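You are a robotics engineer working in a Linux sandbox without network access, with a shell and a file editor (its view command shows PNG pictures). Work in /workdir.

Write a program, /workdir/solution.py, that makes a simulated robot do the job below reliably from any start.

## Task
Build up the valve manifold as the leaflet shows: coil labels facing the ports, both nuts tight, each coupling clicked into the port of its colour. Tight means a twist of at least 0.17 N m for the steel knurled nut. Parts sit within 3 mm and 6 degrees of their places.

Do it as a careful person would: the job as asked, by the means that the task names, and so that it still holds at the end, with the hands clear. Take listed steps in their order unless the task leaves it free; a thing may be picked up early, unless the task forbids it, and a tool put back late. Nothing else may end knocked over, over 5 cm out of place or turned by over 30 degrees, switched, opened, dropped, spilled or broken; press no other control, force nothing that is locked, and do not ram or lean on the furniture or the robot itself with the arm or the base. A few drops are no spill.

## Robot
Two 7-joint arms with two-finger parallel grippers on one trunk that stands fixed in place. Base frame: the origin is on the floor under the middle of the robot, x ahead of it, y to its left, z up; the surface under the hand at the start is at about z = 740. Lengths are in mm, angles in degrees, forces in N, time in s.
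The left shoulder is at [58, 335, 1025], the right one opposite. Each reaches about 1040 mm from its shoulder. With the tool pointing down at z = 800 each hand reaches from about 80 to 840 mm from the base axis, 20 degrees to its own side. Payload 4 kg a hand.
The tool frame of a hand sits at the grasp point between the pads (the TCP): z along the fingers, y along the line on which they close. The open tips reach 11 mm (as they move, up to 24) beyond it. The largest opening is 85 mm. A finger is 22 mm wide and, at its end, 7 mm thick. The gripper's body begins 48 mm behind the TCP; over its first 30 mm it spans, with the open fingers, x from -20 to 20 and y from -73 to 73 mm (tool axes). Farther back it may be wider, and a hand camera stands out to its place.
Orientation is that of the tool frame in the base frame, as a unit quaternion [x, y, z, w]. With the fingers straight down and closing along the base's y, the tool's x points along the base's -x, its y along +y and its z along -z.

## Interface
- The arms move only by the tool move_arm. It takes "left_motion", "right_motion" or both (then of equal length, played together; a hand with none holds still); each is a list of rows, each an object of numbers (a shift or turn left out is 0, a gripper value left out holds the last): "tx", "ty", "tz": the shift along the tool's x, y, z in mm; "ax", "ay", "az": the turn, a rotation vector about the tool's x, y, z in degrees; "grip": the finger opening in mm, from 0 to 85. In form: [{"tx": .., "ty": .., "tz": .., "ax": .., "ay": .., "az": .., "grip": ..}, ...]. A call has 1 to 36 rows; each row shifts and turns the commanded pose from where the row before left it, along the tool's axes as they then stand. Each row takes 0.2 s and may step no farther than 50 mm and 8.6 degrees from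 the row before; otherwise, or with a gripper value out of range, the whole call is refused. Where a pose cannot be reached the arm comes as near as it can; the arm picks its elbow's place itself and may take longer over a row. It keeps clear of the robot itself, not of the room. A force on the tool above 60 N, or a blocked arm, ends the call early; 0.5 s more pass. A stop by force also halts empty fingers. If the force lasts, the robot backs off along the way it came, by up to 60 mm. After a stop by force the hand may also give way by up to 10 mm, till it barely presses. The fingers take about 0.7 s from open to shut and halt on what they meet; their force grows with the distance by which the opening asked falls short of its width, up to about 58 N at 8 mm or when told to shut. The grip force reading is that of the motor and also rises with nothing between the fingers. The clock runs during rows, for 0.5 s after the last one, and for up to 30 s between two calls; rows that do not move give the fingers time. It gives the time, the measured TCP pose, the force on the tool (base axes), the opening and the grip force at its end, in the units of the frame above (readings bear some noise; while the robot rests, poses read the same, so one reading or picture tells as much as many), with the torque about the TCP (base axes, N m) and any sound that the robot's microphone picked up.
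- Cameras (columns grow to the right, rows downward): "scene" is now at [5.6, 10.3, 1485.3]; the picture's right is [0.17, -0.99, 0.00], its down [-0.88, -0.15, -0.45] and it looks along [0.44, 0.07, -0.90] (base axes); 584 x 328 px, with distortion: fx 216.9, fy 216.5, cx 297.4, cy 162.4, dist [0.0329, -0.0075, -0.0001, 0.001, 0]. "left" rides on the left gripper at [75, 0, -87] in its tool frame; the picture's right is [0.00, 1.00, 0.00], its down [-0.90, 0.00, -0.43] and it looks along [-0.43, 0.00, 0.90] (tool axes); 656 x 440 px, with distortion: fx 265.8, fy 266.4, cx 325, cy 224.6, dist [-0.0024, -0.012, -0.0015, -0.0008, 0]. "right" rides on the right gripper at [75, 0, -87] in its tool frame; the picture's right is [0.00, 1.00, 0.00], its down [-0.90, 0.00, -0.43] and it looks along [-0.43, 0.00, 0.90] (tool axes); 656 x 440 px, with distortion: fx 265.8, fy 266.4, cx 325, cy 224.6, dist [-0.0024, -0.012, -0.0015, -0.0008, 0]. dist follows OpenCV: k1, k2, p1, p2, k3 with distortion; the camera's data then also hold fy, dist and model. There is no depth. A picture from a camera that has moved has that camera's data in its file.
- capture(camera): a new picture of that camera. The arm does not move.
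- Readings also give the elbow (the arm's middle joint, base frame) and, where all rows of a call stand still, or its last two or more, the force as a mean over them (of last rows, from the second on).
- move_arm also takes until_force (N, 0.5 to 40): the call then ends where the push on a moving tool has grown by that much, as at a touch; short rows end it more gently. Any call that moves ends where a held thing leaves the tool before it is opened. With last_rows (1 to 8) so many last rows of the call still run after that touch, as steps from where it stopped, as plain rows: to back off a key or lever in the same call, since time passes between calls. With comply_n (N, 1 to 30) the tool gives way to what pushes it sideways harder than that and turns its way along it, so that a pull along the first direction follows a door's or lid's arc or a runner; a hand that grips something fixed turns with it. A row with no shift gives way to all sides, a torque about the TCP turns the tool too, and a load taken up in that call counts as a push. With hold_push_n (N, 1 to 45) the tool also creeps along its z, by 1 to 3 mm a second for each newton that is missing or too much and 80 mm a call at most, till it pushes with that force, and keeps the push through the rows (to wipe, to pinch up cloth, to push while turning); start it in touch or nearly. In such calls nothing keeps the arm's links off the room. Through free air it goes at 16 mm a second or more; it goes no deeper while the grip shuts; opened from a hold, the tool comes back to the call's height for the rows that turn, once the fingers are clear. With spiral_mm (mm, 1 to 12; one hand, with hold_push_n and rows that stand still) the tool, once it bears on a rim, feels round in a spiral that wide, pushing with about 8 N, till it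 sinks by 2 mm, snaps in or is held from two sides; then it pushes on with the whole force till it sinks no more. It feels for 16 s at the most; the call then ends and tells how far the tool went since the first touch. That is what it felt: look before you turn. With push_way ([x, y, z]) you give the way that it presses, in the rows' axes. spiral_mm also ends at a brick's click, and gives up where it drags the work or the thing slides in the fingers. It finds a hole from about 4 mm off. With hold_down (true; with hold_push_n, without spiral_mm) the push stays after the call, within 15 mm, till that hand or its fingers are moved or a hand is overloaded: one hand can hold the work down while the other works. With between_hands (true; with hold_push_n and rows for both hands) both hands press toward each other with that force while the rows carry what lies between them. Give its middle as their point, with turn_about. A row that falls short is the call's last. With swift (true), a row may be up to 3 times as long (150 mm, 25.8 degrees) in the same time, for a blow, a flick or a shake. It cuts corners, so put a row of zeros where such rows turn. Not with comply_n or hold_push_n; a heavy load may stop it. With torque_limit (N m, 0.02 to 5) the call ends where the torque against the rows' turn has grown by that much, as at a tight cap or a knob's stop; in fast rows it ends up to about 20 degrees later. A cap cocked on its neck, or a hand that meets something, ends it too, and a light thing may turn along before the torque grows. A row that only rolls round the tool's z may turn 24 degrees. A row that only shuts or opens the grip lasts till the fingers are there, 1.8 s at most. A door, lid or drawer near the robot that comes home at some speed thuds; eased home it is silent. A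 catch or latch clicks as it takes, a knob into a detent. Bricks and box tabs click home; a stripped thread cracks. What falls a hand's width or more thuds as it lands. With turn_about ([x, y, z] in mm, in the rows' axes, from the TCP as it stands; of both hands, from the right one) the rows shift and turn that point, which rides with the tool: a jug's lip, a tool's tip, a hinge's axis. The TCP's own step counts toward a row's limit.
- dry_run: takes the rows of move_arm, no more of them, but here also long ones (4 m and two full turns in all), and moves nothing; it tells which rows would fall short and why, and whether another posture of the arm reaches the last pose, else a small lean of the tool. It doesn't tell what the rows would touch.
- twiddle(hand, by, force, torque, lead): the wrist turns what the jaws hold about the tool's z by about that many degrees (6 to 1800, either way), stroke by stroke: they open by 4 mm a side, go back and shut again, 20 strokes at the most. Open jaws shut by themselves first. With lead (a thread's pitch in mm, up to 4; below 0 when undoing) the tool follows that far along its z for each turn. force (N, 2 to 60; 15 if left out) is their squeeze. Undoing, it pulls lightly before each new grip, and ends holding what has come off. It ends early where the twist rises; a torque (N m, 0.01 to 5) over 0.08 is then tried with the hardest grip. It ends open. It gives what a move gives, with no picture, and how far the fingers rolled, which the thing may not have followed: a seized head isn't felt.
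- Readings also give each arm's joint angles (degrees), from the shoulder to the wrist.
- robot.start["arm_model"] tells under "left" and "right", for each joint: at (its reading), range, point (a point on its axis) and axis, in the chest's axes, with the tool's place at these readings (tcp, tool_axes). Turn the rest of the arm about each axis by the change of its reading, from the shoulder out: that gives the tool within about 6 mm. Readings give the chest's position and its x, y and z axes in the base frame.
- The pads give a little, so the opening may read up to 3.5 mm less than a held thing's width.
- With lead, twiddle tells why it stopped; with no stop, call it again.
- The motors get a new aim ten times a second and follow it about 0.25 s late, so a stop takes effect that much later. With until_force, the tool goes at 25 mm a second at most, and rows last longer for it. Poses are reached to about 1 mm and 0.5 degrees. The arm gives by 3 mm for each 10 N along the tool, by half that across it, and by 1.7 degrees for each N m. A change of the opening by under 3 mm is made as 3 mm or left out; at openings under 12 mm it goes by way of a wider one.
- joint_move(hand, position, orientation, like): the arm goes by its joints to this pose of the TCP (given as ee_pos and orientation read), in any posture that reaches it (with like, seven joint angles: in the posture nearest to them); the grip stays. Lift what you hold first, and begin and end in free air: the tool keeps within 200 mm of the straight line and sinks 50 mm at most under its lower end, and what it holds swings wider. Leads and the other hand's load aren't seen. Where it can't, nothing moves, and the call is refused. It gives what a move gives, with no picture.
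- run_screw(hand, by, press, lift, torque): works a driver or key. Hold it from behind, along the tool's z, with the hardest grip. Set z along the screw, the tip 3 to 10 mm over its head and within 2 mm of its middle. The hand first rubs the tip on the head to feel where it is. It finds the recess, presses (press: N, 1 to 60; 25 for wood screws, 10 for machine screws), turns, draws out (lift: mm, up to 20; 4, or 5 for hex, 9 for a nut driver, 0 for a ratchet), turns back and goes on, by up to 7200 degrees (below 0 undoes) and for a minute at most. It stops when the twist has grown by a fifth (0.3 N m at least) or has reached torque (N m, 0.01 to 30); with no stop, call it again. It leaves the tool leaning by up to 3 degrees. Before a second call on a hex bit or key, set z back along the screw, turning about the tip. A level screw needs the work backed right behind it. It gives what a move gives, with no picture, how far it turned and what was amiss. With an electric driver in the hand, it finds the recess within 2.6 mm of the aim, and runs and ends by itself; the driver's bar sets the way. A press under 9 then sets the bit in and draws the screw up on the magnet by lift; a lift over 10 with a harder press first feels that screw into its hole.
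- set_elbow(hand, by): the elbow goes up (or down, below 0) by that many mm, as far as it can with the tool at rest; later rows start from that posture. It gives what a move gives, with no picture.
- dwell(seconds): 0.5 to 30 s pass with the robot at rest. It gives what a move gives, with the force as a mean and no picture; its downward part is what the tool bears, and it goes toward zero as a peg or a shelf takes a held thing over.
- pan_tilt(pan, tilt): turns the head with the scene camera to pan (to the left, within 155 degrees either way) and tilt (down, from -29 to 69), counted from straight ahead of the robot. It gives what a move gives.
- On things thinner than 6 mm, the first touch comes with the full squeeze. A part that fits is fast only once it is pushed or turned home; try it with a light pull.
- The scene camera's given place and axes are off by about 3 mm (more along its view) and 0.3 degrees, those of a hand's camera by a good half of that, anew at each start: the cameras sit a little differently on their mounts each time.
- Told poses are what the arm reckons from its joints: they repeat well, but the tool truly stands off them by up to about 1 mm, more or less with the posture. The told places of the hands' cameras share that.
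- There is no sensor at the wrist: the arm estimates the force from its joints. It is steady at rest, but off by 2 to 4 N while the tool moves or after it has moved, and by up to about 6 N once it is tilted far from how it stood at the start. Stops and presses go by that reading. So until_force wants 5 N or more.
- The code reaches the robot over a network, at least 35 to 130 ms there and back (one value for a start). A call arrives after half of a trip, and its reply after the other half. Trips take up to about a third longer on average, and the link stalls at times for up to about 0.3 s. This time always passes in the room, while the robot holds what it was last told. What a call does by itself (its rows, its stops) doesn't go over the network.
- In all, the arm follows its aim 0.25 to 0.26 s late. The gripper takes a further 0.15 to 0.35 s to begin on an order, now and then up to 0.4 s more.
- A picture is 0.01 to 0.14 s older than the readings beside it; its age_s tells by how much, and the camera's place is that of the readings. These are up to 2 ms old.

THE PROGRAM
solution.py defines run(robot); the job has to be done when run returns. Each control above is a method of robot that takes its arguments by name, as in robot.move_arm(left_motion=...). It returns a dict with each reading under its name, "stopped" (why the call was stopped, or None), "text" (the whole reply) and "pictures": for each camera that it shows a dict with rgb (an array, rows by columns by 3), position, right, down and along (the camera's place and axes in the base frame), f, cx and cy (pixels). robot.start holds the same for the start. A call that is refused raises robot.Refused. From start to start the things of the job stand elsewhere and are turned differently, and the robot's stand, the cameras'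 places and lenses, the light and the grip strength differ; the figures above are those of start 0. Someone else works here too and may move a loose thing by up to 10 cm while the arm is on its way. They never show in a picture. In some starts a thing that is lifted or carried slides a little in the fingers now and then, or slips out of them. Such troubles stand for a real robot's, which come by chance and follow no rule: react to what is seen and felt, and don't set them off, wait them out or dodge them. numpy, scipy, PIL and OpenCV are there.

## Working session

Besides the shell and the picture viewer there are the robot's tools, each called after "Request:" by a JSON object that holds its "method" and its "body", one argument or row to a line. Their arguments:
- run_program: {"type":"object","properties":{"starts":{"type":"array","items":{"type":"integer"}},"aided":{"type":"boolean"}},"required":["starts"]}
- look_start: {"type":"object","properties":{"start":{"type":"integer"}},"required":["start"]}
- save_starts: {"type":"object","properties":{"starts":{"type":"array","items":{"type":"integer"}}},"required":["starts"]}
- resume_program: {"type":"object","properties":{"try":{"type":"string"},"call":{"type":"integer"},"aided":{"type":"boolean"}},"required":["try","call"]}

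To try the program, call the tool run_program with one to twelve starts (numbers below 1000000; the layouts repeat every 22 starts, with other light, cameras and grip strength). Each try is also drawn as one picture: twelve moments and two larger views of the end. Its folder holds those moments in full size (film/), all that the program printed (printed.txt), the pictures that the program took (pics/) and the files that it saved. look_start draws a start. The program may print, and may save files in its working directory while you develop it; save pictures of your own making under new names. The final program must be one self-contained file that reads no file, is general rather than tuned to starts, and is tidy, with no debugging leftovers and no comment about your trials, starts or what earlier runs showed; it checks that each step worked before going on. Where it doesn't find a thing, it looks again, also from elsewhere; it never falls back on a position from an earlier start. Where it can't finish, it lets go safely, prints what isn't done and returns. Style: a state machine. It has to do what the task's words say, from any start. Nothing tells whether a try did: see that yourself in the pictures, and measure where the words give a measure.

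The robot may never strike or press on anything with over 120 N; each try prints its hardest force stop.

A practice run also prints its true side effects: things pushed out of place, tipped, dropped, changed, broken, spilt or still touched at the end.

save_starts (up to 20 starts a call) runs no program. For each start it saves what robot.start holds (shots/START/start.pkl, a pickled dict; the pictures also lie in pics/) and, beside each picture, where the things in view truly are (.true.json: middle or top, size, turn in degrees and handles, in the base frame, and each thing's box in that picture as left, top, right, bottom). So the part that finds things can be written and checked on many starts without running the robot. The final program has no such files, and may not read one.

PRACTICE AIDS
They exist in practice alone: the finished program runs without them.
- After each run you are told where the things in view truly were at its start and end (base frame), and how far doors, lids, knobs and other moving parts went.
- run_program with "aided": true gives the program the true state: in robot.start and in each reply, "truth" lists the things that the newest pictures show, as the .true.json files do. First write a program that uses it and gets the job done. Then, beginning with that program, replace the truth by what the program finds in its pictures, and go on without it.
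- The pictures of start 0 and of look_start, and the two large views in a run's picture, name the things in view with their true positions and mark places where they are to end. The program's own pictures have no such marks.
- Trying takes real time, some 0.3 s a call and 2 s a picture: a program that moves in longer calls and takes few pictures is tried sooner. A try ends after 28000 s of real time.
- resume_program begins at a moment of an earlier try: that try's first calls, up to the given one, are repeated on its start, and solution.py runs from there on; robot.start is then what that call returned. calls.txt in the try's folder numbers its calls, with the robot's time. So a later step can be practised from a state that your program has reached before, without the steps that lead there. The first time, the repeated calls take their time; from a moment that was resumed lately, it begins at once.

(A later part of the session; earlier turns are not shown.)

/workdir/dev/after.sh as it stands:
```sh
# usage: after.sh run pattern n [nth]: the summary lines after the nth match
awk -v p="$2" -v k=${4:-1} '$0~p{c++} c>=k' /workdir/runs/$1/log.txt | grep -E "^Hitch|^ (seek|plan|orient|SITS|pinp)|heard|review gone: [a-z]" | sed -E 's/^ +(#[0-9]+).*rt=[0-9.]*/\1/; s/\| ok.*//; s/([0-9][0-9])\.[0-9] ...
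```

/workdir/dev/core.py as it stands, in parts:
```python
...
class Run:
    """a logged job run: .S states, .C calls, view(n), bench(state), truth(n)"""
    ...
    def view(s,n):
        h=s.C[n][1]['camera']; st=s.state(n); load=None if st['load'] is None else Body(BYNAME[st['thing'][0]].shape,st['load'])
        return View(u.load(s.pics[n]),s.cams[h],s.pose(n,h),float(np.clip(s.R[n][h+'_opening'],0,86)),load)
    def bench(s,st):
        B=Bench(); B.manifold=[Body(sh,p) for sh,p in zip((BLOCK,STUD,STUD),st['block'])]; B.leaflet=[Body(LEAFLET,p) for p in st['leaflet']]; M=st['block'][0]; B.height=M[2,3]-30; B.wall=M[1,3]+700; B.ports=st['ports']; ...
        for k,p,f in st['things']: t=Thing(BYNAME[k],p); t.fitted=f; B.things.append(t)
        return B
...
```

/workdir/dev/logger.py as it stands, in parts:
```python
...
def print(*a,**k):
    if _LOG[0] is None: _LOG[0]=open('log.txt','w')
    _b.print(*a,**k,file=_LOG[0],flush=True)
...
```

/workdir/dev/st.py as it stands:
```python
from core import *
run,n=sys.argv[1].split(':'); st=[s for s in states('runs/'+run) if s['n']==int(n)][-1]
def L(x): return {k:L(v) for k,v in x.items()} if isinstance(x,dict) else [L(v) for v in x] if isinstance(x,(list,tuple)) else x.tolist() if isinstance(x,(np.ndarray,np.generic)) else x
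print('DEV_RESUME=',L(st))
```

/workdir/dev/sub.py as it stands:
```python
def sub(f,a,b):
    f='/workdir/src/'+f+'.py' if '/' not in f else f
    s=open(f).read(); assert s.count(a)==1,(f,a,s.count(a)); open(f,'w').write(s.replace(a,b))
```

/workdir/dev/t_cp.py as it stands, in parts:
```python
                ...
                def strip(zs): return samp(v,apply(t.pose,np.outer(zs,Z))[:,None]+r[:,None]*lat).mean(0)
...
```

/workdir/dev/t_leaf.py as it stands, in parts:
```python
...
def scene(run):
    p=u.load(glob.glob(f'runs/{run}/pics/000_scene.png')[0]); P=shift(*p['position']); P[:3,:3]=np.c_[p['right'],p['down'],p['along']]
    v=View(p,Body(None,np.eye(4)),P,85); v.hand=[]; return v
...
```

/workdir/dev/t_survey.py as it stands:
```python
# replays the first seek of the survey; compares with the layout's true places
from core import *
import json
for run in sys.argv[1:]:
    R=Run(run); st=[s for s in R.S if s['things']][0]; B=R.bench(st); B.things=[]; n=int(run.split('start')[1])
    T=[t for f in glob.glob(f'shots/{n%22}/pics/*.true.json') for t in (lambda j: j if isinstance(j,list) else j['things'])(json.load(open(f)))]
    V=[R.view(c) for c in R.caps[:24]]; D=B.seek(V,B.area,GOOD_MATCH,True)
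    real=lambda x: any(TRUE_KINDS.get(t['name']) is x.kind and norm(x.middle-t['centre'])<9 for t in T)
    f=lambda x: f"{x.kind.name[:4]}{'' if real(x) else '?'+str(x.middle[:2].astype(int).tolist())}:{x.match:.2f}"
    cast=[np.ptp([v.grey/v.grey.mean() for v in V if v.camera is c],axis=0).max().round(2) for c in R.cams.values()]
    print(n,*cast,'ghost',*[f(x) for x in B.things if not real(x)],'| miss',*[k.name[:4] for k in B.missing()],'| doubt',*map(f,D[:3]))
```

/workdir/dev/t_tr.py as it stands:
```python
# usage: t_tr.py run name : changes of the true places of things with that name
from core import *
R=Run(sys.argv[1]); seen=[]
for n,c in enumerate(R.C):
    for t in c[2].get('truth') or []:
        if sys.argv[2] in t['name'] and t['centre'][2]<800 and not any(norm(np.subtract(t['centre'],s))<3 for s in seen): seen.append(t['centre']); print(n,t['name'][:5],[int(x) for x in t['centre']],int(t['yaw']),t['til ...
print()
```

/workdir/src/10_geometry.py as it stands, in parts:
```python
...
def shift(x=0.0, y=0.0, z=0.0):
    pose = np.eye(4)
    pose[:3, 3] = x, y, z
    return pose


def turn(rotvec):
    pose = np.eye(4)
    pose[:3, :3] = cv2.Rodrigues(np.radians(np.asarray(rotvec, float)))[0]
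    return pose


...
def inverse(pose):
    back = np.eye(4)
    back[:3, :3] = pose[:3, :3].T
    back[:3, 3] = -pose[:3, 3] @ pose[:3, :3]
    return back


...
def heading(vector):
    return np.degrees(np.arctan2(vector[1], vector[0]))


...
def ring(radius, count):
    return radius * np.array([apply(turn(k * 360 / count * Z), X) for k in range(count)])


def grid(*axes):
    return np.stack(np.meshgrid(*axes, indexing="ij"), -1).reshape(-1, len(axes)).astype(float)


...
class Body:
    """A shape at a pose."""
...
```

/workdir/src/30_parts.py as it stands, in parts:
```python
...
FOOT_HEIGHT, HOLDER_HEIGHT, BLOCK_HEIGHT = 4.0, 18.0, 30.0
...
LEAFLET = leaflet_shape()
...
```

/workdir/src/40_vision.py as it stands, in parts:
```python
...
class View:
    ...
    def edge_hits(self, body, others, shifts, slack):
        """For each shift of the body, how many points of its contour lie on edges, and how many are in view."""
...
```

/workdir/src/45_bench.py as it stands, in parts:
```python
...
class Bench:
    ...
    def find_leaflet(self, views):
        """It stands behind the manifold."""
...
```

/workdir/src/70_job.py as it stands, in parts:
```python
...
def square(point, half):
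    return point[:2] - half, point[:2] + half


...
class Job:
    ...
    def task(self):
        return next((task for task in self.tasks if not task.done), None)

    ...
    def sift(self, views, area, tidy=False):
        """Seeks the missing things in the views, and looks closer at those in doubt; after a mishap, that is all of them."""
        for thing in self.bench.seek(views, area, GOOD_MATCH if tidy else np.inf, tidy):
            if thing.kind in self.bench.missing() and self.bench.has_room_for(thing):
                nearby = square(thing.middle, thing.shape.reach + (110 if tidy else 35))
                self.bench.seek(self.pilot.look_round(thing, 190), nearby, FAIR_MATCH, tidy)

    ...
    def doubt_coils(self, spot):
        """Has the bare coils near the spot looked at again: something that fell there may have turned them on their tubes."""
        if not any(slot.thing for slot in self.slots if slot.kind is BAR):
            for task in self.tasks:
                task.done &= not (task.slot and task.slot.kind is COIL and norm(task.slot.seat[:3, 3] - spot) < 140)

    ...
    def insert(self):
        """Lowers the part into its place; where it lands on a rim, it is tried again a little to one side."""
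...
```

```bash
cd /workdir; cat > dev/t_leaf3.py <<'E'
from t_leaf import *
for run in sys.argv[1:]:
    R=Run(run); st=[s for s in R.S if s['things']][0]; B=R.bench(st); n=int(run.split('start')[1])%22
    m=B.manifold[0].pose
    V=[R.view(c) for c in R.caps[:24]]
    middle = m @ shift(215, 0, -BLOCK_HEIGHT)
    near = sorted(range(24), key=lambda i: norm((V[i].eye - middle[:3, 3]) * (1, 0.5, 1)))
    shifts = grid(np.arange(-100, 101, 3), np.arange(-160, 161, 5), [0]); sv=scene(run); H=[];L=[]
    for spin in np.arange(-21, 21.1, 1.5):
        leaflet = Body(LEAFLET, middle @ turn(spin * Z))
        H.append([v.edge_hits(leaflet,(),shifts,3) for v in V+[sv]]); L.append(leaflet.pose)
    H=np.array(H); out=[]
    def pool(ix): h=H[:,ix].sum(1); return h[:,0]/(h[:,1]+10)
    n18=[i for i in near if i<18][:10]
    for sc in (pool(near[:10]),pool(list(range(24))),pool(n18+[24]*2),pool(list(range(18))+[24]*2)):
        i,j=np.unravel_index(sc.argmax(),sc.shape); P=shift(*shifts[j])@L[i]; r=inverse(TR.get(n,m))@P
        out.append('%.2f[%3d%5d%3d]'%(sc.max(),*r[:2,3],heading(r[:3,0])))
    print(run[-3:],'%2d'%n,*out,flush=True)
E
python3 dev/t_leaf3.py 023_start219 023_start153 023_start131 $(ls runs | grep -E "^(021)") > /tmp/a1.txt & python3 dev/t_leaf3.py $(ls runs | grep -E "^(022)") 019_start102 020_start114 > /tmp/a2.txt; wait; cat /tmp/a1.txt /tmp/a2.txt
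```

```text
219 21 0.93[ -1    0  0] 0.92[ -1    0  0] 0.78[ -4   -4  0] 0.78[ -4   -4  0]
153 21 0.93[ -2    0  0] 0.92[ -2    0  0] 0.72[  0    0  0] 0.72[  0    0  0]
131 21 0.93[  0    0  0] 0.92[  0    0  0] 0.74[ -4    0  0] 0.74[ -4    0  0]
200  2 0.86[  0    0  0] 0.86[  0    0  0] 0.70[  2   -4  2] 0.70[  2   -4  2]
201  3 0.90[ -1    1  0] 0.91[ -1    1  0] 0.70[ -1   11  2] 0.71[ -1   11  2]
202  4 0.86[  0   -2  0] 0.87[  0   -2  0] 0.68[  0   12  0] 0.68[  0   12  0]
203  5 0.94[ -1    0  0] 0.94[ -1    0  0] 0.76[  4   -4  0] 0.76[  4   -4  0]
204  6 0.81[  1   -2  0] 0.81[  1   -2  0] 0.70[  2    2  1] 0.70[  2    2  1]
205  7 0.83[  0    2  0] 0.83[  0    2  0] 0.79[  1   -2  0] 0.79[  1   -2  0]
206  8 0.84[  0    2 -1] 0.83[  3   -2 -1] 0.68[  6   12  0] 0.67[  6   12  0]
207  9 0.83[  1   -2  0] 0.82[  1   -2  0] 0.70[  0    7  0] 0.69[  0    7  0]
208 10 0.86[ -1    0  0] 0.86[ -1    0  0] 0.71[  1    0  0] 0.71[  1    0  0]
209 11 0.90[ -2    0  0] 0.90[ -2    0  0] 0.71[  3    1  0] 0.71[  3    1  0]
210 12 0.93[  2   -1  1] 0.93[  2   -1  1] 0.73[  0    4  0] 0.73[  0    4  0]
211 13 0.85[  0    0  0] 0.85[  0    0  0] 0.61[  6    0  2] 0.61[  6    0  2]
212 14 0.81[  3   -3  0] 0.82[  3   -3  0] 0.76[  6    1  0] 0.76[  6    1  0]
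213 15 0.88[  1   -2  0] 0.89[  1   -2  0] 0.71[  4    2  0] 0.71[  4    2  0]
214 16 0.89[  1    0  0] 0.87[  1    0  0] 0.64[  7   10 -1] 0.63[  7   10 -1]
215 17 0.83[  0    1 -1] 0.80[  0    1 -1] 0.67[  3    1  0] 0.66[  3    1  0]
216 18 0.85[  0    0  0] 0.82[  2    0  1] 0.76[  5   -1  0] 0.76[  5   -1  0]
217 19 0.88[  2    1  0] 0.88[  2    1  0] 0.62[ 23   10  3] 0.61[ 23   10  3]
218 20 0.80[  1    1  0] 0.79[  1    1  0] 0.52[  7   10  0] 0.52[  7   10  0]
219 21 0.92[  1    0  0] 0.92[  1    0  0] 0.78[ -1   -4  0] 0.78[ -1   -4  0]
220  0 0.90[  0   -1  0] 0.91[  0   -1  0] 0.56[  2   13  0] 0.56[  2   13  0]
221  1 0.85[ -1   -2  0] 0.84[ -1   -2  0] 0.68[  4   -1  1] 0.68[  4   -1  1]
222  2 0.87[ -1    0  0] 0.87[ -1    0  0] 0.77[  4    0  0] 0.77[  4    0  0]
226  6 0.83[  2    1  0] 0.84[  2    1  0] 0.69[  1   -3  0] 0.69[  1   -3  0]
102 14 0.85[  0   -2  0] 0.85[  0   -2  0] 0.60[  3    2  0] 0.60[  3    2  0]
114  4 0.87[  1    0  1] 0.87[  1    0  1] 0.73[  3   -1  0] 0.73[  3   -1  0]
```

```bash
cd /workdir; cat > /tmp/e.py <<'E'
import sys; sys.path.insert(0,'/workdir/dev')
from sub import sub
sub('70_job','''SURVEY_YS, [bench.height]))
        self.sift(''','''SURVEY_YS, [bench.height]))
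        bench.find_leaflet(views)           # only the last views show where it ends
        self.sift(''')
sub('70_job','''        """Looks for what is missing: round where it was last, then all over the bench. It may have knocked other things."""
        bench = self.bench
        if self.gone:
            last = np.r_[self.gone.pop().middle[:2], bench.height]
            points, area, then = last + ring(80, 5), square(last, 200), self.search
            self.doubt_coils(last)
''','''        """Looks for what is missing: round where it was last, then all over the bench. It may have knocked other things."""
        bench = self.bench
        if self.gone:
            last = np.r_[self.gone.pop().middle[:2], bench.height]
            points, area, then = last + ring(80, 5), square(last, 200), self.search
            self.doubt_coils(last)
            if len(bench.clutter) > 1:      # what misled there would do so again
                return self.search
''')
E
python3 /tmp/e.py
sed -i 's/V=\[R.view(c) for c in R.caps\[:24\]\]; D=/V=[R.view(c) for c in R.caps[:24]]; B.find_leaflet(V); D=/' dev/t_survey.py; python3 dev/t_survey.py 023_start219 022_start219 023_start153 023_start131
```

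```text
219 0.01 0.01 ghost | miss red  blue plun | doubt plun:0.50 blue:0.50 red :0.48
219 0.01 0.01 ghost | miss blue | doubt blue:0.48
153 0.01 0.01 ghost | miss | doubt
131 0.01 0.02 ghost | miss blue | doubt blue:0.52
```

```bash
cd /workdir; python3 dev/t_tr.py 023_start133 nut | cut -c1-900; python3 dev/t_tr.py 023_start131 coil | cut -c1-1500; bash dev/after.sh 023_start131 "DROP coil" 30
```

```text
0 steel [755, 29, 748] 171 0; 0 steel [646, -455, 748] 73 0; 296 steel [391, -136, 755] 73 78; 297 steel [342, -668, 752] 87 90; 354 steel [349, -916, 752] 96 90; 
0 black [531, -50, 758] 161 0; 0 black [549, -262, 758] 100 0; 0 black [744, -546, 758] -171 0; 228 black [679, -410, 757] 126 89; 263 black [725, -156, 788] -90 1; 281 black [724, -210, 788] -90 0; 313 black [511, -31, 775] 60 90; 314 black [512, -31, 770] 60 90; 315 black [512, -30, 765] 60 90; 336 black [517, -33, 765] 58 90; 411 black [520, -26, 765] 23 90; 467 black [517, -4, 767] -120 0; 468 black [518, -3, 762] -120 0; 469 black [518, -4, 758] -120 0; 489 black [451, 11, 768] -106 83; 490 black [453, 14, 765] -113 90; 564 black [442, -3, 769] 60 180; 565 black [442, -3, 764] 60 180; 566 black [442, -3, 758] 60 180; 592 black [436, -152, 775] 180 90; 593 black [436, -152, 770] 180 90; 594 black [437, -151, 765] 180 90; 611 black [453, 435, 767] -142 170; 612 black [820, 272, 29] -84 26; 613 black [797, 282, 18] 114 0; 
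Hitch: DEV DROP coil[731,-415,856]
 seek 5 2s missing ['coil'] doubts coil[679,-410,756]/90:0.94 coil[679,-410,756]/90:0.94 coil[677,-410,758]/0:0.56 | nut[512,75,749]/0:0.70
 seek 4 3s missing [] doubts | coil[679,-409,756]/90:0.86
 plan 0s coil[548,-262,758]/0:0.81 home=True  right w32 lean 15/15 cost 0.4,2.4 to [709,-156,817]
 pinpoint coil[549,-261,758]/0:0.86 moved [-0.2,-0.0,-0.3]
 pinpoint coil[548,-261,758]/0:0.88 moved [-0.2,-0.1,-0.2]
 pinpoint coil[548,-261,758]/0:0.90 moved [-0.0,-0.0,0.1]
 SITS True 1 coil 0.76 [0.0,0.2,-1.1] [-0.3,-0.0,-0.2]
 plan 0s coil[530,-49,758]/0:0.90 home=True  right w32 lean 0/0 cost 0.6,2.5 to [717,-210,815]
 pinpoint coil[531,-49,758]/0:0.73 moved [-0.0,-0.0,0.0]
 pinpoint coil[531,-49,758]/0:0.73 moved [-0.0,0.1,0.1]
 pinpoint coil[531,-49,758]/0:0.81 moved [0.0,-0.1,-0.0]
 SITS True 1 coil 0.68 [-0.2,-0.3,0.5] [-0.1,-0.0,-0.3]
 plan 1s coil[679,-409,756]/90:0.86 home=False  right w36 lean 45/45 cost 6.1,11 to [446,-155,769]
 orient 4 coil[679,-410,756]/90:0.75 ev 0.22 
 plan 1s coil[679,-410,756]/90:0.75 home=False  right w36 lean 45/45 cost 6.0,11 to [506,-39,769]
 pinpoint coil[680,-410,756]/90:0.72 moved [0.0,-0.0,-0.4]
 pinpoint coil[680,-410,755]/90:0.72 moved [0.0,0.0,-0.5]
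 pinpoint coil[680,-410,755]/90:0.81 moved [-0.0,0.0,-0.2]
 plan 1s coil[512,-30,764]/90:0.90 home=False  right w32 lean 45/45 cost 3.2,3.1 to [449,-7.1,786]
 orient 4 coil[511,-30,765]/90:0.71 ev 0.22 
 plan 1s coil[511,-30,765]/90:0.71 home=False  right w32 lean 45/45 cost 2.9,3.1 to [449,-7.1,786]
 pinpoint coil[512,-30,764]/90:0.77 moved [-0.1,0.0,-0.5]
 pinpoint coil[512,-30,764]/90:0.83 moved [-0.1,0.1,-0.4]
 pinpoint coil[512,-30,764]/90:0.81 moved [-0.0,0.1,-0.0]
Hitch: the right hand was stopped: stopped in row 5 (right hand): the held thing left the tool; the commanded pose is now the measured one
 seek 5 3s missing ['coil'] doubts coil[517,-32,764]/90:0.95 coil[522,-36,758]/180:0.59 coil[522,-36,758]/0:0.59 | coil[723,-210,788]/0:0.81
 seek 4 3s missing [] doubts | coil[517,-32,764]/90:0.89
 plan 1s coil[517,-32,764]/90:0.89 home=False  right w32 lean 45/45 cost 4.2,4.1 to [449,-7.1,786]
 orient 4 coil[516,-32,764]/90:0.69 ev 0.00 
```

```bash
cd /workdir; bash dev/after.sh 023_start131 "DROP coil" 200 | grep -v pinpoint | sed -n 17,60p; grep -n -B4 "left the tool" runs/023_start131/log.txt | grep "#" | sed -E 's/ T=\[[^]]*\]//; s/ j=\[[^]]*\]//' | cut -c1-200
```

```text
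 plan 1s coil[517,-32,764]/90:0.89 home=False  right w32 lean 45/45 cost 4.2,4.1 to [449,-7.1,786]
 orient 4 coil[516,-32,764]/90:0.69 ev 0.00 
 orient 4 coil[517,-32,765]/90:0.72 ev 0.00 
 orient 4 coil[517,-32,765]/90:0.74 ev 0.00 
 plan 1s coil[517,-32,765]/90:0.74 home=False  right w32 lean 45/45 cost 4.2,4.1 to [449,-7.1,786]
 review gone: nut[512,75,749]/0:0.00 
Hitch: the nut is not where it was
 seek 5 2s missing ['nut'] doubts nut[573,88,749]/0:0.77 nut[576,89,749]/180:0.50 nut[574,89,751]/90:0.46 | coil[516,-33,765]/90:0.94
 seek 4 1s missing [] doubts | nut[573,88,749]/0:0.76
 plan 1s coil[516,-33,765]/90:0.94 home=False  right w32 lean 45/45 cost 4.9,5.2 to [524,-7.1,786]
Hitch: the right hand was stopped: stopped in row 6 (right hand): the held thing left the tool; the commanded pose is now the measured one
 seek 5 3s missing ['coil'] doubts coil[519,-25,764]/90:0.93 coil[527,-22,756]/90:0.57 coil[527,-22,756]/90:0.56 | nut[572,88,749]/0:0.76
 seek 4 3s missing [] doubts | coil[519,-25,764]/90:0.88
 plan 1s coil[519,-25,764]/90:0.88 home=False  right w32 lean 45/45 cost 5.8,3.2 to [524,-7.1,786]
 orient 4 coil[519,-25,765]/90:0.69 ev 0.00 
 orient 4 coil[519,-25,765]/90:0.71 ev 0.00 
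 orient 4 coil[519,-25,765]/90:0.68 ev 0.00 
 plan 1s coil[519,-25,765]/90:0.68 home=False  right w32 lean 45/45 cost 5.5,3.2 to [524,-7.1,786]
 plan 0s coil[516,-3.8,758]/0:0.80 home=True  right w32 lean 15/15 cost 0.5,4.5 to [709,-264,817]
 orient 4 coil[517,-3.2,758]/0:0.80 ev 0.28 
 plan 0s coil[517,-3.2,758]/0:0.80 home=True  right w32 lean 15/15 cost 0.5,4.3 to [709,-264,817]
Hitch: the right hand was stopped: stopped in row 6 (right hand): the held thing left the tool; the commanded pose is now the measured one
 seek 5 3s missing ['coil'] doubts coil[452,14,764]/90:0.95 coil[447,16,758]/0:0.52 coil[456,21,756]/90:0.52 | nut[573,88,749]/0:0.77
 seek 4 2s missing [] doubts | coil[453,14,764]/90:0.84
 plan 1s coil[453,14,764]/90:0.84 home=False  left w32 lean 30/60 cost 4.4,8.2 to [502,-16,783]
 orient 4 coil[453,14,765]/90:0.72 ev 0.00 
 orient 4 coil[453,14,764]/90:0.67 ev 0.00 
 orient 4 coil[452,14,764]/90:0.70 ev 0.00 
 plan 1s coil[452,14,764]/90:0.70 home=False  right w32 lean 30/60 cost 4.3,8.3 to [453,-9.6,783]
 plan 0s coil[442,-3.1,758]/0:0.73 home=True  right w32 lean 15/15 cost 0.6,4.5 to [709,-264,817]
 orient 4 coil[441,-2.3,757]/180:0.78 ev 0.47 FLIP
 plan 1s coil[441,-2.3,757]/180:0.78 home=False  right w32 lean 60/30 cost 6.5,1.6 to [437,-156,769]
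 plan 1s coil[437,-150,764]/90:0.93 home=False  left w32 lean 45/45 cost 3.1,3.1 to [505,-12,786]
#611 heard: thud stopped (left hand): the held thing left the tool; the commanded pose is now the measured one
Hitch: the left hand was stopped: stopped (left hand): the held thing left the tool; the commanded pose is now the measured one
#612 heard: thud, thud, thud
 seek 5 1s missing ['coil'] doubts coil[286,122,756]/90:0.33 coil[286,122,756]/90:0.32 | nut[572,88,749]/0:0.77
 seek 4 1s missing ['coil'] doubts | nut[572,88,749]/0:0.77
 seek 4 0s missing ['coil'] doubts | nut[572,88,749]/0:0.77
 seek 35 2s missing ['coil'] doubts | nut[573,88,749]/0:0.80
 plan 0s None
Hitch: no coil is found within reach
 seek 35 2s missing ['coil'] doubts | nut[572,88,749]/0:0.76
 plan 0s None
564-   #334 capture right pic109
567-   #335 t=620.6  r {1} p=[537.5,-44.7,772.4] yaw=-30.3 tilt=45.1 F=[-0.6,-0.9,-1.1] o=31.9 g=57.6 rt=1.1
568:   #336 t=621.9  r {6} p=[536.9,-44.4,824.9] yaw=-30.3 tilt=45.0 F=[-1.1,-0.2,-0.9] o=0.0 g=41.0 rt=1.1 stopped in row 5 (right hand): the held thing left the tool; the commanded pose is now the m
673-   #409 capture right pic143
676-   #410 t=753.9  r {1} p=[540.8,-48.5,771.0] yaw=-32.1 tilt=45.0 F=[-0.4,-1.0,-1.2] o=31.9 g=58.0 rt=1.3
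677:   #411 t=755.4  r {6} p=[541.0,-48.6,831.4] yaw=-32.3 tilt=44.8 F=[0.5,-0.1,-1.5] o=0.0 g=32.4 rt=1.5 stopped in row 6 (right hand): the held thing left the tool; the commanded pose is now the me
793-   #487 capture right pic176
796-   #488 t=880.6  r {1} p=[504.7,4.4,787.9] yaw=-210.9 tilt=15.1 F=[-1.3,0.9,-0.5] o=31.9 g=57.9 rt=2.1
797:   #489 t=882.4  r {6} p=[505.1,4.1,848.3] yaw=-211.0 tilt=15.0 F=[-0.4,0.6,-1.3] o=0.0 g=32.3 rt=2.4 stopped in row 6 (right hand): the held thing left the tool; the commanded pose is now the mea
973-   #608 t=1168.9  l {1} p=[437.6,-122.9,772.3] yaw=89.8 tilt=44.8 F=[0.0,0.8,-2.4] o=31.9 g=58.0 rt=2.0
974-   #609 t=1170.8  l {6} p=[437.2,-122.9,833.1] yaw=89.8 tilt=44.8 F=[-0.2,0.6,-4.7] o=31.9 g=58.2 rt=2.6
976-   #610 t=1173.2  l {9} p=[437.1,-122.3,972.7] yaw=89.9 tilt=44.8 F=[-0.3,0.0,-3.8] o=31.9 g=57.9 rt=3.5
977:   #611 t=1178.8 joint_move l {position: [440.0,220.0,1010.52],like: [16.9,14.2,0.0,96.8,0.0,68.98,3.1],orientation: [0.98,-0.17,-0.0,-0.0]} p=[438.8,184.3,1003.0] yaw=-207.5 tilt=3.9 F=[-1.4,-0.6
```

```bash
cd /workdir; cat > dev/t_slip.py <<'E'
import re,glob,sys,collections
tot=collections.Counter(); bad=collections.defaultdict(list)
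for f in sorted(sum([glob.glob(f'runs/{r}_*/log.txt') for r in sys.argv[1:]],[])):
    plan=None; n=0; run=f.split('/')[1]; seq=''
    for l in open(f):
        m=re.match(r' plan \d+s ([a-z ]+)\[.*?\]/(\d+).*? w(\d+) lean (\d+)',l)
        if m: plan=(m[1].split()[-1],int(m[2])//60*90 if int(m[2])<120 else 180,int(m[3]),int(m[4])>=25)
        if l.startswith('== grasp'): tot[plan]+=1; n+=1; seq+='.'
        if l.startswith('Hitch') and ('left the tool' in l or 'slipped out' in l): bad[plan].append(run[1:3]+'_'+run[9:]); seq=seq[:-1]+plan[0][:3].upper()
    if seq.strip('.'): print(run,seq)
for k in sorted(tot): print(k,tot[k],len(bad[k]),*bad[k])
E
python3 dev/t_slip.py 017 019 020 021 022 023
```

```text
017_start11 .....TUB....COI..
017_start7 .....TUB............
019_start102 ...............COU
019_start107 ......TUB................
020_start114 ..PLU..TUB...TUB.....
020_start118 ....................BAR..........
021_start207 .............COU...
021_start208 .................COU.
022_start212 .PLU..................
022_start214 ............NUT..COU...
022_start222 ..........BAR.......COU.
023_start131 ............COICOI.COI..COI
023_start142 ...PLU....................
('bar', 0, 26, False) 58 2 20_118 22_222
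('bar', 0, 26, True) 1 0
('bar', 0, 27, False) 1 0
('bar', 0, 28, False) 2 0
('bar', 0, 29, False) 1 0
('coil', 0, 32, False) 147 2 17_11 23_131
('coil', 0, 32, True) 1 0
('coil', 0, 37, False) 3 0
('coil', 90, 32, True) 12 3 23_131 23_131 23_131
('coil', 90, 36, False) 2 0
('coil', 90, 36, True) 5 0
('coil', 180, 32, True) 4 0
('coupling', 90, 4, False) 7 0
('coupling', 90, 7, True) 1 0
('coupling', 90, 8, False) 2 0
('coupling', 90, 16, False) 40 0
('coupling', 90, 16, True) 145 5 19_102 21_207 21_208 22_214 22_222
('coupling', 90, 22, False) 1 0
('coupling', 90, 44, False) 3 0
('coupling', 90, 45, False) 11 0
('coupling', 90, 45, True) 2 0
('nut', 0, 23, False) 87 1 22_214
('nut', 90, 23, True) 8 0
('nut', 180, 23, True) 6 0
('plunger', 0, 10, False) 142 1 22_212
('plunger', 0, 10, True) 15 1 20_114
('plunger', 90, 10, False) 10 0
('plunger', 90, 10, True) 18 1 23_142
('plunger', 90, 36, False) 4 0
('plunger', 90, 36, True) 5 0
('tube', 0, 15, False) 135 5 17_11 17_7 19_107 20_114 20_114
('tube', 0, 15, True) 16 0
('tube', 90, 12, False) 7 0
('tube', 90, 14, True) 1 0
('tube', 90, 15, False) 2 0
('tube', 90, 15, True) 6 0
```

```bash
cd /workdir; python3 - <<'E'
import cv2,numpy as np
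ims=[cv2.imread(f'shots/{n}/pics/000_scene.png')[:230,250:] for n in (0,1,2,3,5,7,9,12,14,16,18,20)]
cv2.imwrite('view/sc.png',np.vstack([np.hstack(ims[i:i+4]) for i in (0,4,8)]))
E
```

```text
(no output)
```

View /workdir/view/sc.png

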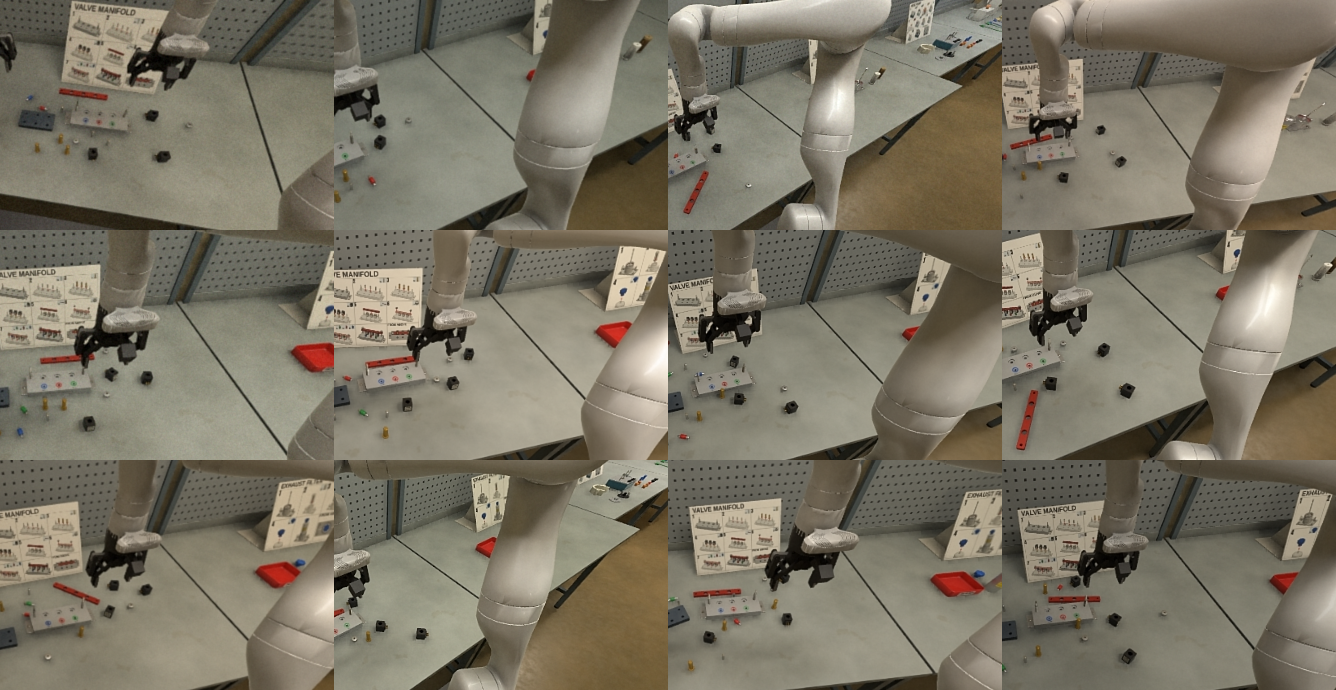

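```bash
cd /workdir; cat > /tmp/e.py <<'E'
import sys; sys.path.insert(0,'/workdir/dev')
from sub import sub
sub('70_job','''            if len(bench.clutter) > 1:      # what misled there would do so again
                return self.search
        else:
            (near, right), (far, left) = area = bench.area
            points = grid(np.linspace(near + 90, far - 90, 5), np.linspace(right + 70, left - 70, 7), [bench.height])
''','''            if bench.clutter and self.task.hitches % 2 == 0:        # what misled there may do so again
                return self.search
        else:
            wider = 0, 250 * (self.task.hitches % 2)                # a round part may roll to the bench's end
            (near, right), (far, left) = area = bench.area[0] - wider, bench.area[1]
            points = grid(np.linspace(near + 90, far - 90, 5), np.arange(right + 70, left, 153), [bench.height])
''')
sub('55_travel','else [-850, 140]','else [-1000, 140]')
E
python3 /tmp/e.py; cat src/60_plan.py
```

```text
# ---------------------------------------------------------------- choosing grasps

HOVER = 60.0                        # how far above a grasp the hand arrives and leaves


@dataclass(eq=False)
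class Grasp:
    hold: np.ndarray                # the tool's pose in the part's frame
    width: float
    cost: float = 0.0
    skewed: bool = False            # the pads meet the part at a slant, so it may tip in them
    play: float = 8.0               # the least by which the fingers open wider than the part

    @cached_property
    def tips(self):
        return self.hold @ shift(z=tip_reach(self.width))


@dataclass(eq=False)
class Reach:
    """A way for an arm to have a part in its grasp at some place."""
    cost: float
    arm: Arm
    grasp: Grasp
    tool: np.ndarray
    joints: np.ndarray
    opening: float


@dataclass(eq=False)
class Transfer:
    cost: float
    thing: Thing
    pick: Reach
    put: Reach
    home: bool                      # to its place on the manifold, or else to a free spot on the bench


def cheapest(options):
    return min(filter(None, options), key=lambda option: option.cost, default=None)


def is_handy(grasp, pose):
    """Whether a part in this pose is gripped level, by a hand that leans no more than the pose allows."""
    axes = (pose @ grasp.hold)[2]
    if grasp.skewed:
        return pose[2, 2] > 0.9
    return abs(axes[1]) < 0.1 and -axes[2] > np.cos(np.radians(62 if abs(pose[2, 2]) > 0.9 else 50))


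def suits(grasp, kind, pose):
    return any(is_handy(grasp, pose @ turn(spin * Z)) for spin in kind.spins)


def grasp_from_above(tip_height, width):
    return Grasp(shift(z=tip_height + tip_reach(width)) @ DOWN, width)


NUT_GRASP = grasp_from_above(6, 23.2)
BARB_GRASP = grasp_from_above(35.5, 7.7)


def level_grasp(kind, closing, approach, width, point, shy):
    """The grasp at a point of a part, as deep as the surfaces that it will rest on allow; None if the pads barely bear on it.

    A shy grasp keeps the camera off them as well, even where that is on the lower side."""
    tips = shift(*point)
    tips[:3, :3] = np.c_[np.cross(closing, approach), closing, approach]
    camera = [CAMERA_CORNER - tip_reach(width) * Z]
    floors = [(np.eye(4), (PAD_CORNERS, kind.finger_floor)), *product(kind.rests, [(PAD_CORNERS, 1)] + [(camera, 10)] * shy)]
    depths = [(apply(rest @ tips, corners)[:, 2].min() - floor) / -(rest @ tips)[2, 2]
              for rest, (corners, floor) in floors if is_handy(Grasp(tips, width), rest)]
    tips = tips @ shift(z=min(depths + [10]))
    x, _, z = apply(inverse(tips), between(*grid([point[0]], [0], kind.grip_span), 0.5)).T
    bearing = 0.5 * (np.minimum(PAD_HALF_WIDTH - np.abs(x), -z) > (3 if closing[2] else 1.5)).sum()
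    if not depths or bearing < 3:
        return None
    return Grasp(tips @ shift(z=-tip_reach(width)), width, max(0, 6 - bearing) + shy)


@lru_cache(maxsize=None)
def grasps(kind):
    """All ways to hold a part."""
    found = []
    choices = (False, True), enumerate(kind.widths), kind.grip_offsets, (1, -1), ROUND
    for shy, (rank, (axis, width)), offset, side, pitch in product(*choices):
        approach = apply(turn(pitch * axis), X if axis[2] else -Z)
        grasp = cheapest(level_grasp(kind, side * axis, approach, width, (offset, 0, height), shy)
                         for height in ([width / 2] if axis[2] else kind.grip_heights))
        twins = np.array([turn(spin * Z) @ grasp.hold for spin in kind.spins if grasp])
        if grasp and not any(np.abs(twins - other.hold).max((1, 2)).min() < 0.01 for other in found):
            grasp.cost += 2 * rank + (offset / 25) ** 2
            found.append(grasp)
            if rank == pitch == 0:
                found += [skewed_grasp(kind, grasp, sign * skew) for skew in kind.skews for sign in (-1, 1)]
    return found


def skewed_grasp(kind, grasp, skew):
    """A grasp from above, with the hand leaning along the line on which the fingers close.

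    On a flat part the lower finger skims the bench, or the upper one would find no hold."""
    slant, top = np.sin(np.radians(abs(skew))), 2 * kind.shape.extent[2]
    height = max(top / 2 - 2, slant * ((grasp.width + grasp.play) / 2 + 7) - 1)
    width = grasp.width * np.sqrt(1 - slant ** 2) + 2 * slant * (top - height)
    hold = shift(z=height - grasp.hold[2, 3]) @ grasp.hold @ turn(skew * X) @ shift(z=-tip_reach(width))
    return Grasp(hold, width, grasp.cost + 2 + abs(skew) / 8, True)


def girth(shape, tips, half_width, inset):
    """How wide a shape is between the pads, within so far of their middle line and at least so far in from their tips."""
    points = grid(np.linspace(-half_width, half_width, 7), np.arange(0, 30, 0.2), np.linspace(-24, -inset, 15))
    return 2 * points[shape.distance(apply(tips, points)) < 0.4, 1].max(initial=0)


def pinches(thing):
    """Grasps off the middle, with the fingers barely open, by which a thing can be fetched out of a tight spot."""
    kind, up = thing.kind, thing.pose[2, :3]
    for grasp in grasps(kind):
        stances = [turn(spin * Z) @ grasp.tips for spin in kind.spins if is_handy(grasp, thing.pose @ turn(spin * Z))]
        if stances and not grasp.skewed:
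            stance = min(stances, key=lambda tips: tips[:3, 2] @ up)
            for side, rise in product(np.linspace(-1, 1, 11), (0, 4.5, 9)):
                tips = shift(*side * kind.shape.reach * np.cross(stance[:3, 1], up) + rise * up) @ stance
                inner, width = girth(kind.shape, tips, 6, 4), girth(kind.shape, tips, PAD_HALF_WIDTH + 1, 0)
                if inner > max(5, width - 0.9):
                    yield Grasp(tips @ shift(z=-tip_reach(width)), width, grasp.cost + 4 + 4 * side ** 2 + rise / 8, play=4)


class Planner:
    """Finds how to bring a part to its place: at once, by way of a free spot, or after clearing a neighbour away."""

    DETOUR = 4.0                    # the cost of putting a part down on the way
    AMPLE = 16.0                    # room for the hand beyond which more is no better

    def __init__(self, arms, bench):
        self.arms, self.bench = arms, bench
        self.failures = []          # picks with which something went wrong; others are tried first

    def room(self, tool, opening, obstacles):
        """How far the hand stays from each obstacle, and its housing from the bench."""
        hand = Body(gripper_shape(round(opening)), tool)
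        housing = apply(tool, hand.shape.skin[hand.shape.skin[:, 2] < -60])[:, 2].min() - self.bench.height - 8
        return np.array([min(housing, self.AMPLE)] + [hand.clearance([body], self.AMPLE) for body in obstacles])

    def reach(self, arm, grasp, kind, pose, obstacles, like=None):
        """The arm's best way to this grasp of a part at the pose, or None; like is a posture to keep near."""
        options, best, floor = [], None, Body(kind.shape, pose).lowest
        for spun in (pose @ turn(spin * Z) for spin in kind.spins):
            if not is_handy(grasp, spun) or apply(spun @ grasp.tips, PAD_CORNERS)[:, 2].min() < floor:
                continue
            tool = spun @ grasp.hold
            strain, joints = arm.kinematics.posture(tool)
            if strain < MOST_STRAIN:
                strain = max(strain, arm.kinematics.posture(shift(z=HOVER) @ tool)[0])
            if strain < MOST_STRAIN:
                change = norm(joints - (arm.joints if like is None else like))
                cost = strain + change / 500 + (angle(tool[:3, 2], -Z) / 27) ** 2 + grasp.cost
                cost += sum(other.arm is arm and norm(other.grasp.hold - grasp.hold) < 1 for other in self.failures)
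                options.append((cost, tool, joints))
        for cost, tool, joints in sorted(options, key=lambda option: option[0]):
            if best and cost > best.cost - 0.1:
                break
            room = self.room(tool, grasp.width + grasp.play, obstacles)
            if room.min() > (grasp.play - 2) / 4 and arm.kinematics.raised(joints, tool, HOVER) is not None:
                opening = grasp.width + grasp.play + (0 if grasp.skewed else max(0, room.min() - 4))
                crowding = 8 * ((1 - room / self.AMPLE) ** 3).sum()
                best = cheapest([best, Reach(cost + crowding, arm, grasp, tool, joints, opening)])
        return best

    def reaches(self, choice, kind, pose, obstacles):
        """The arms' ways to each grasp of the choice, the best first."""
        found = (self.reach(arm, grasp, kind, pose, obstacles) for arm, grasp in product(self.arms, choice))
        return sorted(filter(None, found), key=lambda reach: reach.cost)

    def picks(self, thing, obstacles=None):
        setting = thing.kind, thing.pose, obstacles or self.bench.obstacles(but=thing)
        return self.reaches(grasps(thing.kind), *setting) or self.reaches(pinches(thing), *setting)

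    def transfer(self, thing, pick, pose, home):
        put = self.reach(pick.arm, pick.grasp, thing.kind, pose, self.bench.obstacles(but=thing), pick.joints)
        return put and Transfer(pick.cost + put.cost + self.DETOUR * (not home), thing, pick, put, home)

    def free_spots(self, obstacles, count=5):
        """Places on the bench with room round them, near both arms and off the way in to the ports."""
        spots = grid(np.arange(max(360, self.bench.area[0][0] + 100), 640, 15), np.arange(-450, 260, 15), [self.bench.height])
        room = np.min([body.distance(spots + 3 * Z) - 60 * (body.shape is BLOCK) for body in obstacles], 0)
        far = np.max([norm((spots - arm.kinematics.shoulder)[:, :2], axis=1) for arm in self.arms], 0)
        merit = np.minimum(room, 90) - np.clip(0.3 * (far - 560), 0, 45)
        for _ in range(count):
            spot = spots[merit.argmax()]
            merit[norm(spots - spot, axis=1) < 70] = -np.inf
            yield spot

    def stopovers(self, thing, picks, rest):
        """Ways to put a thing down on a free spot, each with the pose in which it will rest."""
        kind, obstacles = thing.kind, self.bench.obstacles(but=thing)
        picks = [pick for pick in picks if suits(pick.grasp, kind, rest)][:3]
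        for spot, spin in product(self.free_spots(obstacles), range(0, kind.period(rest), 30)):
            pose = shift(*spot) @ turn(spin * Z) @ rest
            if picks and Thing(kind, pose).clearance(obstacles, 20) >= 20:
                leg = cheapest(self.transfer(thing, pick, pose, False) for pick in picks)
                if leg:
                    yield leg, pose

    def relay(self, thing, picks, puts):
        """The best first leg of a way by a free spot, from where the thing can be fitted or else be turned further upright."""
        kind, obstacles, best = thing.kind, self.bench.obstacles(but=thing), None
        for rank, rest in enumerate(kind.rests):
            sequels = [(put.cost, put.arm, put.grasp, put.joints) for put in puts if suits(put.grasp, kind, rest)][:3]
            sequels += [(30 * rank, arm, grasp, None) for arm, grasp in product(self.arms, grasps(kind))
                        if any(suits(grasp, kind, better) for better in kind.rests[:rank]) and suits(grasp, kind, rest)]
            for (leg, pose), (cost, arm, grasp, like) in product(self.stopovers(thing, picks, rest), sequels):
                cost += leg.cost + rank * self.DETOUR
                if not best or cost < best.cost:
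                    pick = self.reach(arm, grasp, kind, pose, obstacles, like)
                    best = cheapest([best, pick and replace(leg, cost=cost + pick.cost)])
        return best

    def set_aside(self, thing, picks=None):
        """A way to put a thing on a free spot, resting as it did."""
        rest = thing.kind.rests[thing.kind.rank(thing.pose)]
        return cheapest(leg for leg, _ in self.stopovers(thing, picks or self.picks(thing), rest))

    def hemmed_in(self, part, loose, taken):
        """The loose things that will be hard to get at once this part is on the manifold."""
        fixed = [body for body in self.bench.obstacles() if body not in loose]
        for thing in loose:
            if thing is not taken and thing.clearance([part], 90) < 90:
                now, then = (min((pick.cost for pick in self.picks(thing, bodies)), default=np.inf)
                             for bodies in (fixed, fixed + [part]))
                if then > max(now + 1.5, self.DETOUR):
                    yield thing

    def way_home(self, things, place):
        """The best first move toward the place, of any of these like things."""
        kind, picks = things[0].kind, {thing: self.picks(thing) for thing in things}
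        true_grasps = [grasp for grasp in grasps(kind) if not grasp.skewed]
        puts = self.reaches(true_grasps, kind, place, [body for body in self.bench.obstacles() if body not in things])
        best = cheapest(self.transfer(thing, pick, place, True) for thing in things for pick in picks[thing]
                        if any((put.arm, put.grasp) == (pick.arm, pick.grasp) for put in puts))
        if puts and (not best or best.cost > puts[0].cost + self.DETOUR + 1):
            best = cheapest([best] + [self.relay(thing, picks[thing], puts) for thing in things])
        return best

    def next_transfer(self, kind, place):
        """What to move next so that a part of this kind gets to the place, or None. What has fallen on the block goes first."""
        loose, part = self.bench.loose(), Thing(kind, place)
        strays = [thing for thing in loose if thing.lowest > self.bench.height + BLOCK_HEIGHT - 3]
        things = [thing for thing in strays or loose if thing.kind is kind]
        best = self.way_home(things, place) if things else cheapest(map(self.set_aside, strays))
        if best:
            first = self.hemmed_in(part, loose, best.thing) if best.home else ()
        else:
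            nearness = {thing: thing.clearance([other for other in things + strays + [part] if other is not thing], 70)
                        for thing in loose if things or strays}
            first = sorted((thing for thing in nearness if nearness[thing] < 70), key=nearness.get)
        return next(filter(None, map(self.set_aside, first)), best)
```

```bash
cd /workdir; cat dev/mk.sh; ls dev | tr '\n' ' '; grep -n "RESUME" -A14 dev/log*.py dev/hook*.py 2>/dev/null | head -60; grep -n -B3 -A3 "no nut is found" runs/023_start133/log.txt | cut -c1-120 | head -12
```

```text
# usage: mk.sh [stop kind] [skip nuts] [drop chance] [run:call to resume from]
cd /workdir; (cat src/*.py dev/logger.py; echo "DEV_STOP='$1'; DEV_SKIP_NUTS=${2:-0}; DEV_DROP=${3:-0}"; if [ -n "$4" ]; then python3 dev/st.py $4; else echo DEV_RESUME=None; fi; cat dev/x4.py) > solution.py; python3 -c "import solution"
after.sh at.py cache.pkl calls.py core.py det2.sh fake.py flip.npy flip.pkl hs.sh labels.pkl leaf.pkl lg.sh logger.py mk.sh mk_cache.py mont.py mounts.pkl padviews.pkl pm.py propped.txt sh.py short.sh sits.sh st.py strips.pkl sub.py t_c.py t_cal.py t_cal2.py t_cal3.py t_cp.py t_cp2.py t_det.py t_drop.py t_e.py t_flip.py t_flip2.py t_flip3.py t_flip4.py t_fp.py t_g.py t_ghost.py t_gl.py t_gr.py t_hand.py t_ik.py t_jm.py t_k.py t_l.py t_lab.py t_lab0.py t_leaf.py t_leaf2.py t_leaf3.py t_lean.py t_lr.py t_m.py t_map.py t_p.py t_pick.py t_pl.py t_pl2.py t_plan.py t_prop.py t_roll.py t_sit.py t_slip.py t_survey.py t_sw.py t_tr.py t_truth.py t_v.py t_x.py u.py x0.py x1.py x2.py x3.py x4.py x5.py 688-== run_down run down nut
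689-== choose fit nut
690- plan 0s None
691:Hitch: no nut is found within reach
692-== recover fit nut
693-== search fit nut
694-   #434 t=842.8  l {21} p=[582.0,91.2,880.5] yaw=4.4 tilt=0.3 F=[1.5,0.1,-0.6] T=[-0.01,0.1,-0.15] o=85.3 g=0.0 j=[1
--
787- seek 4 1s missing ['nut'] doubts nut[648.8,-46.7,751.8]/90:0.31 | last clamp bar[616.7,-110.5,812.5]/0:0.86 nut[616
788-== choose fit nut
789- plan 0s None
790:Hitch: no nut is found within reach
```

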